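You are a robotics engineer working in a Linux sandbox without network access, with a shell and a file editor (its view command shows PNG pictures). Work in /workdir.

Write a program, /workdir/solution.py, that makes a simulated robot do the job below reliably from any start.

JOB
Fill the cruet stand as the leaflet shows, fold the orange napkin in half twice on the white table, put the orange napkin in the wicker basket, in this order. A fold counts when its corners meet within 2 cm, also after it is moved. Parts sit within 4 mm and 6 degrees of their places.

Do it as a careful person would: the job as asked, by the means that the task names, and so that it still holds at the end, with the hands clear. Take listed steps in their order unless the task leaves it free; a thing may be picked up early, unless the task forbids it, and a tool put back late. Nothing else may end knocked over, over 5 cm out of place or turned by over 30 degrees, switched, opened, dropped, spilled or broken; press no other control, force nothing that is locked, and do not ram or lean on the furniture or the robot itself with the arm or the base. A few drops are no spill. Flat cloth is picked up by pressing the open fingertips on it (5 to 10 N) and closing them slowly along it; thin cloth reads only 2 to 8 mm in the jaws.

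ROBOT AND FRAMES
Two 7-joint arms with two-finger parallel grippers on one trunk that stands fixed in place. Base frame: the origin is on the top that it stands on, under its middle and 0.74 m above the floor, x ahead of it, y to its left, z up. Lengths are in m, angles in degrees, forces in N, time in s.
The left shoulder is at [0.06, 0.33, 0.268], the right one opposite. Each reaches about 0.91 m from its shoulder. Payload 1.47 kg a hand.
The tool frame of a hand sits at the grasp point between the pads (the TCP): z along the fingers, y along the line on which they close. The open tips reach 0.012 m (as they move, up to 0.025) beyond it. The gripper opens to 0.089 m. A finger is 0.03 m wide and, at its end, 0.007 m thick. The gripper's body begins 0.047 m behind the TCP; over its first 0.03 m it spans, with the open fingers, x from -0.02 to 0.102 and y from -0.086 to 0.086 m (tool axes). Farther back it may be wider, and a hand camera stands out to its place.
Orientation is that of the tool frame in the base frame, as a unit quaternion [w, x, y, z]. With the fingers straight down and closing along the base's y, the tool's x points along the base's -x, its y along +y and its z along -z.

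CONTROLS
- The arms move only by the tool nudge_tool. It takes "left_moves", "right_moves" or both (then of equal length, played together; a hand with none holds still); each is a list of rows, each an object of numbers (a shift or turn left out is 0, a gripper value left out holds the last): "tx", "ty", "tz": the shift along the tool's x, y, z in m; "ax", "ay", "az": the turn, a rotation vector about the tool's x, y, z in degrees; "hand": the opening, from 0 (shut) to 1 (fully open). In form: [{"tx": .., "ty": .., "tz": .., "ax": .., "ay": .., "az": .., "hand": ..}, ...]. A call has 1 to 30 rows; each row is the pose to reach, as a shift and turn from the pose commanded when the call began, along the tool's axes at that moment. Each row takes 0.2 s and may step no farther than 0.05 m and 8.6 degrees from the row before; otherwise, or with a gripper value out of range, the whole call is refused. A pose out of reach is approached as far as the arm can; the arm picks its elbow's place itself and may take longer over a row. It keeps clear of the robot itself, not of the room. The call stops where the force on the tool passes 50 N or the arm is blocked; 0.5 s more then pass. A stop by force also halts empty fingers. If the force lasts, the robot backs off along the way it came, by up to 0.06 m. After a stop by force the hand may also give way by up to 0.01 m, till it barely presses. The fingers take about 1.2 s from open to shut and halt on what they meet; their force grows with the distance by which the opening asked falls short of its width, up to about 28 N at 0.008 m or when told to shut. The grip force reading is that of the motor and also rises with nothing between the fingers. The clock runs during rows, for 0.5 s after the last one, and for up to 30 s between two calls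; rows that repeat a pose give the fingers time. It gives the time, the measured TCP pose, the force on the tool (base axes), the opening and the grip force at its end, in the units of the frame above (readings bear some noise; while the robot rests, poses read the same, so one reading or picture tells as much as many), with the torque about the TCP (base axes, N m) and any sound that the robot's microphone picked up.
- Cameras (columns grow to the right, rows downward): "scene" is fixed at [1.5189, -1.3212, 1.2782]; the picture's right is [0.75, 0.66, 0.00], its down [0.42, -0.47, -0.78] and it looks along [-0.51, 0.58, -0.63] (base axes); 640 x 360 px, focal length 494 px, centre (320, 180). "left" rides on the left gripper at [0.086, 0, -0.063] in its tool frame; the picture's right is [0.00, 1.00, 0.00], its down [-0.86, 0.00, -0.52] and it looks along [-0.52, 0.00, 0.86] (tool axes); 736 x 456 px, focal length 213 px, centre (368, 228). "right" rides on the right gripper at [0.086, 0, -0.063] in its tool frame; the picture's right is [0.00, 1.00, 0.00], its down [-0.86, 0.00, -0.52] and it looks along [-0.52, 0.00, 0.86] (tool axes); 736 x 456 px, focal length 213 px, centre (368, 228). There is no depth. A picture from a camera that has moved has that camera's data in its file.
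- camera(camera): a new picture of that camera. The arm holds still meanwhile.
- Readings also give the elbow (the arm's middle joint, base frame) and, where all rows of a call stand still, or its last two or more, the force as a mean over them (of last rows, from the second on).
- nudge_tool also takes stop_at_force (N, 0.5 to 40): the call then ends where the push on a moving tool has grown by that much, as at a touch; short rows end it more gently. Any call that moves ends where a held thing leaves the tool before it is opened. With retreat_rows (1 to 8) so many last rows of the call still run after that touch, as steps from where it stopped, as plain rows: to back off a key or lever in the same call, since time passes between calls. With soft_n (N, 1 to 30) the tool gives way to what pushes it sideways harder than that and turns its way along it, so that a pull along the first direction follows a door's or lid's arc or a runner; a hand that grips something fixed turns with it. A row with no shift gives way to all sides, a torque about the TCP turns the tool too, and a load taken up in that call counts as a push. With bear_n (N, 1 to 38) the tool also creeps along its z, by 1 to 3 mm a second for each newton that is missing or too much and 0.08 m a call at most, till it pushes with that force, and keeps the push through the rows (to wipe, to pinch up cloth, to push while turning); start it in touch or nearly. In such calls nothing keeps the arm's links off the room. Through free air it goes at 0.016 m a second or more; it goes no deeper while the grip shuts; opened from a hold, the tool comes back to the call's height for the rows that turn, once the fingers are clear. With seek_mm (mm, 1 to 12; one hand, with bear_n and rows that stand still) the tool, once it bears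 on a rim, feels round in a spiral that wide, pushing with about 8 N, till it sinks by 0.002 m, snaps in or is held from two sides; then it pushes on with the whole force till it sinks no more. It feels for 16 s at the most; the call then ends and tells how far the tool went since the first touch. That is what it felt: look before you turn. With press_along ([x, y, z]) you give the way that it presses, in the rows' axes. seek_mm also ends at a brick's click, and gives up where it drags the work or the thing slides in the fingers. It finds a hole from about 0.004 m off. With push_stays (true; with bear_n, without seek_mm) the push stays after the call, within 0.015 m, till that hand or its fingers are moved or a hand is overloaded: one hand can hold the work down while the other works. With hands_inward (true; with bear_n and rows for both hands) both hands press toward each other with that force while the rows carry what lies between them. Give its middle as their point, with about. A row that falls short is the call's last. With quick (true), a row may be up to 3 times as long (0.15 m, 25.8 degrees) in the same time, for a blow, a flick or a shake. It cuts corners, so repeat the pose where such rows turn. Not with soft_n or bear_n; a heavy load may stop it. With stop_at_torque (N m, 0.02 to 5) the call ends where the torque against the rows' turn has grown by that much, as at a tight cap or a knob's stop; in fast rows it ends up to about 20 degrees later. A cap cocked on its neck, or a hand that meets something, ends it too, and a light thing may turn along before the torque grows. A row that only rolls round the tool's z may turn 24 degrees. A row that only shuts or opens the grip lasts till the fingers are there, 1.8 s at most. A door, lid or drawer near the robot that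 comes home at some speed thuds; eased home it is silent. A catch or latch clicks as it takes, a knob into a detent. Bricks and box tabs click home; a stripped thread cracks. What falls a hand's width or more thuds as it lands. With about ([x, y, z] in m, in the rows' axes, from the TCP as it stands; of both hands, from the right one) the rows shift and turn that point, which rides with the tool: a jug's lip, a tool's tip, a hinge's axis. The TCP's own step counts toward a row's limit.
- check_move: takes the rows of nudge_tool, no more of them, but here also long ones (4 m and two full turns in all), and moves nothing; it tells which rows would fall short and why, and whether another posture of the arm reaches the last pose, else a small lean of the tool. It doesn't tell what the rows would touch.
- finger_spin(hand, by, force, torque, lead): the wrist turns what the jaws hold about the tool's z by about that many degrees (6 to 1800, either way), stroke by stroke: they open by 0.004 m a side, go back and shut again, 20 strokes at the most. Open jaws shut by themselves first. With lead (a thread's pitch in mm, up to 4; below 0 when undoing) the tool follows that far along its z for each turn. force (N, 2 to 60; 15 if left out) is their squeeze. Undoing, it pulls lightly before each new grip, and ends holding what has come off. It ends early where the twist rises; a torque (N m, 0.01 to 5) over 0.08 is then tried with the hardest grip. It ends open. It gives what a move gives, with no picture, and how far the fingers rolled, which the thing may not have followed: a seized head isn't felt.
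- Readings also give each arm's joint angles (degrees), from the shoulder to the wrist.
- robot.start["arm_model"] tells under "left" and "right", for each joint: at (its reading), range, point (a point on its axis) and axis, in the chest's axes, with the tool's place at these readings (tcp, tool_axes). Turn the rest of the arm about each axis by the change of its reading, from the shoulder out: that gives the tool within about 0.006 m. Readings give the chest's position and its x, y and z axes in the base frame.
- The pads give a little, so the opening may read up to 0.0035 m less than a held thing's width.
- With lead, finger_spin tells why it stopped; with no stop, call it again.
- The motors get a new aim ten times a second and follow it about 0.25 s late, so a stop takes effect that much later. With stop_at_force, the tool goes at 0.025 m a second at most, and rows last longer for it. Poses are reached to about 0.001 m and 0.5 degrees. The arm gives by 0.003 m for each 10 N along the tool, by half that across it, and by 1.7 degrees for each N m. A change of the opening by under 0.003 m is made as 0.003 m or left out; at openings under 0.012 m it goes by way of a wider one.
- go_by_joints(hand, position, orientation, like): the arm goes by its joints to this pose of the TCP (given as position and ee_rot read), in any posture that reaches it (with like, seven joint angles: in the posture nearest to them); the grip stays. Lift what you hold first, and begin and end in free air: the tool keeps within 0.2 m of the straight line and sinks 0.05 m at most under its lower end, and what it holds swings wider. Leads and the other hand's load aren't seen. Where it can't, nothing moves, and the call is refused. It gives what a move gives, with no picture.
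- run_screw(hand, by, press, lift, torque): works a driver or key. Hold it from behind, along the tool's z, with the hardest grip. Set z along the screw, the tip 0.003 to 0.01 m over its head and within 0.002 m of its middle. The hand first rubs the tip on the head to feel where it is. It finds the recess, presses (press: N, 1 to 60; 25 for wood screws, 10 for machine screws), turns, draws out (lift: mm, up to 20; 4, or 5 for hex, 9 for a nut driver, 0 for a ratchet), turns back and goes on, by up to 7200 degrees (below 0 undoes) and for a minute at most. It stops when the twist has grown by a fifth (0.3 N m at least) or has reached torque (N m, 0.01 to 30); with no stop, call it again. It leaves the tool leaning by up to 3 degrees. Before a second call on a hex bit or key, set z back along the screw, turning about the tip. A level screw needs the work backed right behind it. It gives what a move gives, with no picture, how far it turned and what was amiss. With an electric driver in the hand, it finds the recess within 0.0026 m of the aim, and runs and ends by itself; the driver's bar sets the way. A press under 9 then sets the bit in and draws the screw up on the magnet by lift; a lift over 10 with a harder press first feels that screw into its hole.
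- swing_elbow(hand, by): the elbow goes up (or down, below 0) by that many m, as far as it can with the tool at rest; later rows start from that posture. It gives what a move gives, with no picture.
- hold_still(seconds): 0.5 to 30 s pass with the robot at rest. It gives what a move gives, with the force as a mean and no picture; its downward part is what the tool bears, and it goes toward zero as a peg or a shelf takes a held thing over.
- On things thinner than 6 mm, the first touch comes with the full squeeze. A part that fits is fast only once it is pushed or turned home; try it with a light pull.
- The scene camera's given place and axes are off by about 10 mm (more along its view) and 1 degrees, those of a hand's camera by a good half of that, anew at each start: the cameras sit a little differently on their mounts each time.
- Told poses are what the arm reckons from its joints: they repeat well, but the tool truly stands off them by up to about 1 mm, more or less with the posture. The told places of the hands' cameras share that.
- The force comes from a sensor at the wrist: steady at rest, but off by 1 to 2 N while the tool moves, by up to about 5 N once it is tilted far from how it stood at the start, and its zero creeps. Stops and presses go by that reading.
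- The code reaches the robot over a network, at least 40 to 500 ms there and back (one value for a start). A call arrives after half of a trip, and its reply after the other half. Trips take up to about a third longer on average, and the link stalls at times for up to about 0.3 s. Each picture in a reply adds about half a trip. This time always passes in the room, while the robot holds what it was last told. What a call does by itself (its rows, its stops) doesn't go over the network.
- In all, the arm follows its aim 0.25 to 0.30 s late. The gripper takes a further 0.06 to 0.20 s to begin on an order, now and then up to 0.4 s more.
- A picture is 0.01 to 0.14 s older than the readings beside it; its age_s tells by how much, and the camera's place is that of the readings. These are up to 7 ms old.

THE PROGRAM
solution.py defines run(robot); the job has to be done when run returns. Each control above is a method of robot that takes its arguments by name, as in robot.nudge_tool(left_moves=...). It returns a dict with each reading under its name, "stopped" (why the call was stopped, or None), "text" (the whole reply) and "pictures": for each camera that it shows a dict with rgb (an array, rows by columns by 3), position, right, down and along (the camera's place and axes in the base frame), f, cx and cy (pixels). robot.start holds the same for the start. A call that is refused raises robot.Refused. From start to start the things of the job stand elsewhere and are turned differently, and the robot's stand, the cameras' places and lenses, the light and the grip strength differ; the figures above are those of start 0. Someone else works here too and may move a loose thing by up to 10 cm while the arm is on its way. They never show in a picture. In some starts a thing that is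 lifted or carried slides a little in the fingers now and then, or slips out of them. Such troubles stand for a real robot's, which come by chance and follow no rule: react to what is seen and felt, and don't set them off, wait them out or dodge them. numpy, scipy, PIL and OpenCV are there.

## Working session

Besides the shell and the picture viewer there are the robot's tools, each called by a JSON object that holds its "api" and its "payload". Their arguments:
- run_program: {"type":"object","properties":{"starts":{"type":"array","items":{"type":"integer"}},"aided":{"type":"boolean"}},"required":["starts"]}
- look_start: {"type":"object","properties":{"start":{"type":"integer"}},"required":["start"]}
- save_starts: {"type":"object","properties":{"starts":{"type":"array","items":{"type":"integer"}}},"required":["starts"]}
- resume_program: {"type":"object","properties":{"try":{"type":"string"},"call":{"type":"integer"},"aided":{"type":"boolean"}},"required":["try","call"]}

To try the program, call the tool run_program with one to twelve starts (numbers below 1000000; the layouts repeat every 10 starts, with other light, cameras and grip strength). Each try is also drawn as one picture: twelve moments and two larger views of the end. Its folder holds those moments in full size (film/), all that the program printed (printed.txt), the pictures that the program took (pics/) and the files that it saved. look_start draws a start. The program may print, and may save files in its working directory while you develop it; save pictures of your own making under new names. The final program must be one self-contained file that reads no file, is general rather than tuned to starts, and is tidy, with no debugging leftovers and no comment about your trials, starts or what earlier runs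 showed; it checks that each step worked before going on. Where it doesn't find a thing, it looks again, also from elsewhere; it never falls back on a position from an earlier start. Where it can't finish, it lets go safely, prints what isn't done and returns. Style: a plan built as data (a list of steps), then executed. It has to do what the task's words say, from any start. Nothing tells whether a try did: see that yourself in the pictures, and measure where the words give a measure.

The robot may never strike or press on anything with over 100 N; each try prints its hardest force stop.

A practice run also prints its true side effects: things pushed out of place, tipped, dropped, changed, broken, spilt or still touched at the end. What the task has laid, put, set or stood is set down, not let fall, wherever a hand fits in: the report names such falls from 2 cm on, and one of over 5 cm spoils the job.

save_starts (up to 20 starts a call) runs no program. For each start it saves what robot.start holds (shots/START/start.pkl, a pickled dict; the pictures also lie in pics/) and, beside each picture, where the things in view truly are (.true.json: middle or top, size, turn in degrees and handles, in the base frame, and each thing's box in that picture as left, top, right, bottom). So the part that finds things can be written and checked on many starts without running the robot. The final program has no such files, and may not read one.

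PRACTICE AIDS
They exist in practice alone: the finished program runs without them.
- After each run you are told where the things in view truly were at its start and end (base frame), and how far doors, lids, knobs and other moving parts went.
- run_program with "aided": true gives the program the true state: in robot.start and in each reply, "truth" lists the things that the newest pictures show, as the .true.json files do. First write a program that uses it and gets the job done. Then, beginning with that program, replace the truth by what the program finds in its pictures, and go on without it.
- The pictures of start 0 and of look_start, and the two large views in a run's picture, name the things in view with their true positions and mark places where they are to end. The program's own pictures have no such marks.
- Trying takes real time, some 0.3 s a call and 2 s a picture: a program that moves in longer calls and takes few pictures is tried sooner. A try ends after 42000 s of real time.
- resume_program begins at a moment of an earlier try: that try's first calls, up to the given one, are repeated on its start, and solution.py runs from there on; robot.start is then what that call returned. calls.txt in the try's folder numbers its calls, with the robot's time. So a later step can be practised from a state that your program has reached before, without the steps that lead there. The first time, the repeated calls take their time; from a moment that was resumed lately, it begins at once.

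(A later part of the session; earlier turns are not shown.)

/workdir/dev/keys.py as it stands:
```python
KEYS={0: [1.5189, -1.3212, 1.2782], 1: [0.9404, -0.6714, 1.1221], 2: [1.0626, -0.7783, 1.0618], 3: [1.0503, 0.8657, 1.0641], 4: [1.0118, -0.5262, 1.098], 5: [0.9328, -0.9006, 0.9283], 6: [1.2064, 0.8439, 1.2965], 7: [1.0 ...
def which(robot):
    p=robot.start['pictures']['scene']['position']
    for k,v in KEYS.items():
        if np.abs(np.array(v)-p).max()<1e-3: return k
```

```bash
cd /workdir; cat dev/e10.py; cat dev/mock8.py
```

```text
SIGN={'right':-1,'left':1}
def reaching(hand,tip,side,lean,toward,limit=40):
    for more in range(0,limit+1,2):
        pose=at_tip(tip,attitude(side,np.asarray(lean)+toward*more))
        if within_reach(hand,pose): return pose
    return None
class Line:
    def __init__(s,width,turned,splay): s.width=width; s.turned=turned; s.splay=splay
    def poses(s,middle,across,z,roll=0.0,air=True,psi=0):
        v=heading(across); out={}
        for h,g in SIGN.items():
            tip=np.r_[middle+g*v*s.width/2,z]; side=across+s.turned[h]-psi
            home=unit((SHOULDER[h]-tip)[:2])
            for r in (roll,roll*0.6,roll*0.3,0):
                P=reaching(h,tip,side,g*v*s.splay+heading(across-90)*r,home if air else v*np.sign(v@home),44 if air and r==0 else 24)
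                if P is not None: break
            if P is None: raise Trouble(f'{h} cannot reach {tip}')
            out[h]=shifted(P,UP*(0.015*abs(P.R[2,0])))
        return out
def run(robot):
    k=which(robot); A=Arms(robot); _note(robot.start)
    #   K pinch (closing angle from the diagonal, pad middle d, opening, tilt), yaw at release, two-handed carry
    V={0:((90,.02,.08,0),0,1),1:((90,.02,.08,0),-90,0),2:((90,.02,.08,0),90,1),3:((90,.012,.064,0),0,0),4:((90,.012,.064,0),-60,1),5:((90,.035,.06,0),0,0),
       6:((90,.03,.07,0),-90,1),7:((0,.0245,.055,3),-90,0),8:((0,.037,.05,0),-90,1),9:((90,.025,.087,0),0,0),10:((90,.02,.08,0),None,1),12:((90,.02,.08,0),None,0)}[k]
    print(V); SIDE=0.021; ZS=0.012
    def pic(s,*cs):
        for c in cs: tag(s); A.call('camera',camera=c)
        t=TRUTH['orange napkin']; log(s,'own',t['own_corners'],'out',t['corners'],t['top_z'],t['lies_open'])
        return np.array(t['own_corners'])
    def go(goal,op):
        L={h:A.arc(h,goal[h]) for h in goal}; A.follow([{h:L[h][i] for h in L} for i in range(8)],step=0.045,opening=op)
    ops=lambda: [A.opening('right'),A.opening('left')]
    def close(hs,to,bear,**kw):
        for tries in range(3):
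            now=max(A.opening(h) for h in hs); n=max(2,int((now-to)/0.006))
            rows=[{}]*2+[{'hand':float(x)} for x in np.linspace(now/0.089,min(now,max(to,0.014))/0.089,n)[1:]]+([{'hand':0.0}] if to==0 else [{}]*2)
            r=A.call('nudge_tool',**{h+'_moves':rows for h in hs},bear_n=bear,**kw)
            if not r['stopped']: break
            print('  again',ops())
    def pinch(H,m,ac,op,cam,bear,psi=0,mode=0,first='right'):
        ext=max(0,op-0.04)*0.2; other=[h for h in HANDS if h!=first]
        A.follow([H.poses(m,ac,z,0,False,psi) for z in (0.05,0.02)],opening=op)
        if mode==1:
            A.move(first,H.poses(m,ac,0.005-ext,0,False,psi)[first],step=0.005); close([first],0.03,bear); pic('f2:first',*cam)
            A.move(other[0],H.poses(m,ac,0.005-ext,0,False,psi)[other[0]],step=0.005); close(other,0.03,bear); pic('f2:mid',*cam)
        else:
            A.follow([H.poses(m,ac,0.005-ext,0,False,psi)],step=0.005)
        if mode==2:
            for to in (0.06,0.04,0.022): close(HANDS,to,bear,push_stays=True); pic('f2:mid',*cam[1:])
        close(HANDS,0,bear); o=[ops()]
        rows=[{'tz':-0.002},{'tz':-0.004},{'tz':-0.005},{'tz':-0.005},{'tz':-0.006},{'tz':-0.006}]
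        A.call('nudge_tool',left_moves=rows,right_moves=rows); o.append(ops())
        pic(TAG[0][:2]+':pinched',*cam)
        A.follow([H.poses(m,ac,0.04,0,False)],step=0.008); o.append(ops())
        print(' pinch',o)
    def lay(H,e,ac,g,hang,roll,z,drag):
        u=heading(ac-90)*g
        A.follow([H.poses(e-u*(hang+drag),ac,hang+0.012,g*roll),H.poses(e-u*(hang+drag-0.05),ac,hang-0.015,g*roll),H.poses(e-u*0.02,ac,z+0.008,g*roll),H.poses(e,ac,z,g*roll)],step=0.02)
    def letgo(name,H,e,ac,g,roll,z,cam):
        u=heading(ac-90)*g
        A.grip(HANDS,0.022); pass
        A.follow([H.poses(e+u*0.04*np.tan(np.radians(roll)),ac,z+0.04,g*roll),H.poses(e,ac,0.16)],step=0.02)
        return pic(name+':done','right','left')
    ext=lambda o: 0.025-0.055*(1-np.sqrt(1-(max(0,o-0.018)/0.11)**2))
    def reach(h,tip,side,lean=(0,0),toward=None):
        t=unit((SHOULDER[h]-tip)[:2]); P=reaching(h,np.asarray(tip,float),side,np.asarray(lean,float),t if toward is None else toward*np.sign(toward@t),44)
        if P is None: raise Trouble(f'{h} cannot reach {tip}')
        return P
    def gather(G,cam,bear=7):
        # G: hand -> (start xy, end xy, side, lean, opening)
        at=lambda h,z: reach(h,np.r_[G[h][0],z],G[h][2],G[h][3],heading(G[h][2]))
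        for h in G: A.grip([h],G[h][4])
        A.follow([{h:at(h,z) for h in G} for z in (0.06,0.025)])
        A.follow([{h:at(h,0.009+ext(G[h][4])-0.025+0.015*abs(at(h,0).R[2,0])) for h in G}],step=0.006)
        A.call('nudge_tool',**{h+'_moves':[{}]*4 for h in G},bear_n=bear,push_stays=True); pic(TAG[0][:2]+':down',*cam)
        for lo,hi in ((0,0.5),(0.5,1)):
            M={}
            for h,(p0,p1,_,_,op) in G.items():
                R=A.pose(h).R; rows=[]
                for t in np.linspace(lo,hi,8)[1:]:
                    o=op*(1-t); d=R.T@np.r_[(p1-p0)*(t-lo),ext(o)-ext(op*(1-lo))]
                    rows.append(dict(tx=d[0],ty=d[1],tz=d[2],hand=max(o,0.014)/0.089 if t<1 else 0.0))
                M[h+'_moves']=rows+[rows[-1]]*3
            r=A.call('nudge_tool',**M,bear_n=bear,push_stays=hi<1)
            if r['stopped']: print('  stopped',r['stopped'][:60],ops())
            if hi<1: pic(TAG[0][:2]+':mid',*cam)
        o=[ops()]; rows=[{'tz':z,'hand':0.0} for z in (-0.002,-0.004,-0.005,-0.005,-0.006,-0.006)]
        A.call('nudge_tool',**{h+'_moves':rows for h in G}); o.append(ops()); pic(TAG[0][:2]+':pinched',*cam)
        A.follow([{h:shifted(A.pose(h),UP*0.035) for h in G}],step=0.008); o.append(ops()); print(' pinch',o)
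    def kgrasp(K,w,spec,layers):
        ang,d,op,tilt=spec; W=heading(w); p0=K-W*d
        if ang==90: return (p0,p0-W*min(d+0.015,op/2),w,(0,0),op)
        return (p0,p0-W*op/2,w+(90 if w<90 else -90),W*tilt*layers/2,op)
    def free(hs,cam,name):
        for o in (0.014,0.022,0.032): A.grip(hs,o)
        pic(name+':open',cam)
        A.follow([{h:shifted(A.pose(h),UP*z) for h in hs} for z in (0.05,)],step=0.012)
        A.follow([{h:reach(h,tip_of(A.pose(h))+UP*0.11,*side_and_lean(A.pose(h).R)) for h in hs}])
        return pic(name+':done',cam)
    try:
        ty=TRUTH['white table']['top'][1]
        B=TRUTH['wicker basket inside']; b=np.array(B['top'][:2]); ac2=B['yaw']
        bx=b[0]-0.12*(abs(np.cos(np.radians(ac2)))+abs(np.sin(np.radians(ac2))))
        C=np.array(TRUTH['orange napkin']['own_corners'])[:,:2]; c=C.mean(0)
        ix=[int(np.argmax((C-c)@np.array(d))) for d in [(-1,-1),(-1,1),(1,-1),(1,1)]]; nr,nl,fr,fl=C[ix]
        mm=lambda a,b: np.round(1000*(C[ix[a]]-C[ix[b]])).astype(int).tolist()
        ac=bearing(nl-nr+fl-fr); goal=np.array([bx-0.015-0.172,ty+0.225])
        A.follow([{h:Pose(np.r_[A.pose(h).p[:2],0.36],A.pose(h).R) for h in HANDS}])
        A.move('right',Pose(np.array([0.5,A.pose('right').p[1],0.36]),A.pose('right').R))
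        off=np.zeros(2); at=lambda c,a,z: at_tip(np.r_[c+spin(a-90)[:2,:2]@off,z],attitude(a-90))
        go({'left':at(c,ac,0.22),'right':at_tip([0.5,-0.2,0.33],attitude(90))},0.07); A.raise_elbow('right'); A.raise_elbow('left')
        A.move('left',at(c,ac,0.015)); A.move('left',at(c,ac,-0.002),step=0.006)
        A.call('nudge_tool',left_moves=[{}]*3,bear_n=5); z=tip_of(A.pose('left'))[2]
        A.move('left',at(np.array([goal[0],c[1]-0.02]),90,z),step=0.02,bear_n=5); z=tip_of(A.pose('left'))[2]
        A.move('left',at(goal,90,z),step=0.02,bear_n=5)
        A.move('left',at(goal,90,0.03),at(goal+[0.08,0],90,0.25))
        C=pic('sl:done','left'); 
        nr,nl,fr,fl=C[ix,:2]; r,l=(nr+fr)/2,(nl+fl)/2; ac=bearing(l-r); m=(l+r)/2
        H=Line(np.linalg.norm(l-r)-2*SIDE,{'right':0,'left':0},0)
        P=H.poses(m,ac,0.2); go({'left':P['left'],'right':at_tip([0.45,ty-0.05,0.3],attitude(90))},0.08); A.follow([P]); A.raise_elbow('right'); A.raise_elbow('left')
        tag('f1:start'); pinch(H,m,ac,0.08,[],7,10); hang=0.132
        A.follow([H.poses(m,ac,hang+0.025)],step=0.02)
        e=np.array([goal[0],ty+0.085]); s=e+[0,hang+0.04]
        A.follow([H.poses(m+(s-m)*t,ac*(1-t),hang+0.025) for t in np.arange(1,7)/6],step=0.022)
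        lay(H,e,0,1,hang,0,ZS,0.04)
        C=letgo('f1',H,e,0,1,0,ZS,'left'); print('fold1',mm(0,2),mm(1,3),TRUTH['orange napkin']['top_z'])
        r,l=(C[ix[0],:2]+C[ix[2],:2])/2,(C[ix[1],:2]+C[ix[3],:2])/2; a0=bearing(l-r); U,W=heading(a0),heading(a0+90)
        go({'right':at_tip([0.38,ty+0.0,0.28],attitude(-45)),'left':at_tip([0.5,ty+0.28,0.2],attitude(45))},0.06)
        if V[1] is None:
            m=(l+r)/2; G={'left':(m-W*0.03,m-W*0.03,a0+90,(0,0),0.08),'right':(m-W*0.148,m-W*0.148,a0-90,-W*10,0.08)}
        else:
            p=l-W*0.146-U*0.0205; G={'left':kgrasp(l,a0+45,V[0],2),'right':(p,p-U*0.0225,a0-90,-W*10+U*3,0.045)}
        go({h:reach(h,np.r_[G[h][0],0.17],G[h][2],G[h][3]) for h in G},0.06); A.raise_elbow('right'); A.raise_elbow('left')
        tag('f2:hover'); gather(G,['left'],7 if V[1] is not None else 9)
        T={h:tip_of(A.pose(h)) for h in G}
        if V[1] is None:
            at=lambda dx,z: {h:reach(h,[T[h][0]+dx,T[h][1],z],G[h][2],G[h][3]) for h in G}
            A.follow([at(0,0.165),at(0.14,0.165),at(0.14,0.144),at(0.09,0.117),at(-0.02,0.022),at(-0.04,0.014)],step=0.02)
        else:
            ang,d,op,tilt=V[0]; a=d+0.015 if ang==90 else d+op/2; yaw=V[1]
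            A.follow([{h:reach(h,[0.51-(0.045 if h=='right' else a*0.707),T[h][1],0.14],G[h][2],np.array(G[h][3])+(W*8 if h=='left' else 0)) for h in G}],step=0.02)
            C=pic('f2:up','left'); print(' up',mm(1,3),mm(0,2)); K3=(C[ix[0],:2]+C[ix[2],:2])/2
            endL=K3-heading(a0+135)*a+(heading(a0+45+yaw)*0.015 if ang==90 else 0); endR=K3+U*0.04-W*0.146
            T={h:tip_of(A.pose(h)) for h in G}; E={'left':endL,'right':endR}; path=[]
            for t in np.arange(1,7)/6:
                z=0.014+0.126*np.cos(t*np.pi/2); f=np.sin(t*np.pi/2)
                path.append({'left':reach('left',np.r_[T['left'][:2]+(endL-T['left'][:2])*f,z],G['left'][2]+yaw*t,W*(8+6*t*(yaw<0))),
                             'right':reach('right',np.r_[T['right'][:2]+(endR-T['right'][:2])*f,z],a0-90,-W*(10+4*t)-U*15*t)})
            A.follow(path,step=0.02); C=pic('f2:laid','left'); print(' laid',mm(0,1),mm(2,1),mm(3,1))
        C=free(HANDS,'left','f2'); print('fold2',mm(0,1),mm(2,1),mm(3,1),TRUTH['orange napkin']['top_z']); pic('f2:done','right')
        K=C[:,:2].mean(0); W=heading(a0+90); U=heading(a0); w=a0+(135 if V[1] is not None else 45); g=1 if V[1] is not None else -1
        G={'left':kgrasp(K,w,V[0],4)}
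        if V[2]: p=K-W*0.146+g*U*0.0245; G['right']=(p,p+g*U*0.0275,a0-90,-W*10-g*U*6,0.055)
        else: A.move('right',*A.arc('right',at_tip([0.45,ty-0.2,0.33],attitude(-45))))
        go({h:reach(h,np.r_[G[h][0],0.17],G[h][2],G[h][3]) for h in G},0.06); A.raise_elbow('left')
        tag('ca:hover'); gather(G,['left']); T={h:tip_of(A.pose(h)) for h in G}; H0=0.2 if V[2] else 0.28
        A.follow([{h:reach(h,T[h]+np.r_[g*U*0.08,H0-T[h][2]],G[h][2],G[h][3]) for h in G}],step=0.02)
        C=pic('ca:up','left'); print(' up',mm(0,1),mm(2,1),mm(3,1))
        ang,d,op,tilt=V[0]; U,W=heading(ac2-90),heading(ac2); back=d if ang==90 else d+op/2; turn=ac2-90-a0
        if g<0: U=-U
        D=unit(U-W); endL=b-D*(0.121-back); path=[]
        for run_,z in ((1,H0),(1,H0-0.045),(0.75,(H0-0.045)*0.8),(0.1,0.035),(0,0.022)):
            if V[2]: E={'left':endL+U*0.165*run_,'right':b-W*0.06+U*(-0.085+0.05+0.165*run_)}
            else: E={'left':endL+D*0.23*run_}
            path.append({h:reach(h,np.r_[E[h],z],G[h][2]+turn,np.array(G[h][3])) for h in G})
        A.follow(path[:1],step=0.025); pic('ca:hang','left','scene'); A.follow(path[1:],step=0.02); C=pic('ca:laid','left'); print(' laid',mm(0,1),mm(2,1),mm(3,1))
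        C=free(list(G),'left','ca'); print('basket',mm(0,1),mm(2,1),mm(3,1),TRUTH['orange napkin']['top_z'],TRUTH['orange napkin']['lies_open'])
    except Trouble as e:
        print('TROUBLE',TAG[0],e); pic('trouble','right','left')
import sys; sys.path.insert(0,'/workdir/dev')
from mock import *
import copy
os.makedirs('/tmp/mock',exist_ok=True); os.chdir('/tmp/mock')
import solution as S
class M(Mock):
    def camera(s,camera):
        T={t['name']:t for t in copy.deepcopy(s.start['truth'])}; N=T['orange napkin']; ty=T['white table']['top'][1]; B=T['wicker basket inside']; a=np.radians(B['yaw'])
        gx=B['top'][0]-0.12*(abs(np.cos(a))+abs(np.sin(a)))-0.187
        C=np.array(N['own_corners']); sg=np.sign(C[:,:2]-C[:,:2].mean(0)); t=S.TAG[0]
        if t=='sl:done': C[:,:2]=[gx,ty+0.225]+sg*0.1715
        if t=='f1:done': C[:,0]=gx+sg[:,1]*0.1715; C[:,1]=ty+0.21
        if t=='f2:up': C[:,0]=0.34; C[:,1]=ty+0.21
        if t=='f2:done': C[:,0]=0.34 if S.which(s)<10 else 0.47; C[:,1]=ty+0.21
        if t=='f2:done': N['corners']=[[gx-0.05,0,0]]*4
        N['own_corners']=C.tolist()
        return {'pictures':{camera:s.start['pictures'][camera]},'truth':list(T.values())}
for k in list(range(11))+[12]: S.run(M(k))
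```

```bash
cd /workdir; python - <<'E'
s=open('dev/e10.py').read()
s=s.replace("for run_,z in ((1,H0),(1,H0-0.045),(0.75,(H0-0.045)*0.8),(0.1,0.035),(0,0.022)):","for run_,z in ((0.8,H0),(0.85,H0-0.045),(0.72,(H0-0.045)*0.8),(0.1,0.035),(0,0.022)):")
open('dev/e10.py','w').write(s)
E
cat src/a_base.py dev/keys.py dev/hooks.py dev/e10.py > solution.py; python dev/mock8.py | grep -E "TROUBLE|^\(\("
```

```text
((90, 0.02, 0.08, 0), 0, 1)
((90, 0.02, 0.08, 0), -90, 0)
((90, 0.02, 0.08, 0), 90, 1)
((90, 0.012, 0.064, 0), 0, 0)
((90, 0.012, 0.064, 0), -60, 1)
((90, 0.035, 0.06, 0), 0, 0)
((90, 0.03, 0.07, 0), -90, 1)
((0, 0.0245, 0.055, 3), -90, 0)
((0, 0.037, 0.05, 0), -90, 1)
((90, 0.025, 0.087, 0), 0, 0)
((90, 0.02, 0.08, 0), None, 1)
((90, 0.02, 0.08, 0), None, 0)
```

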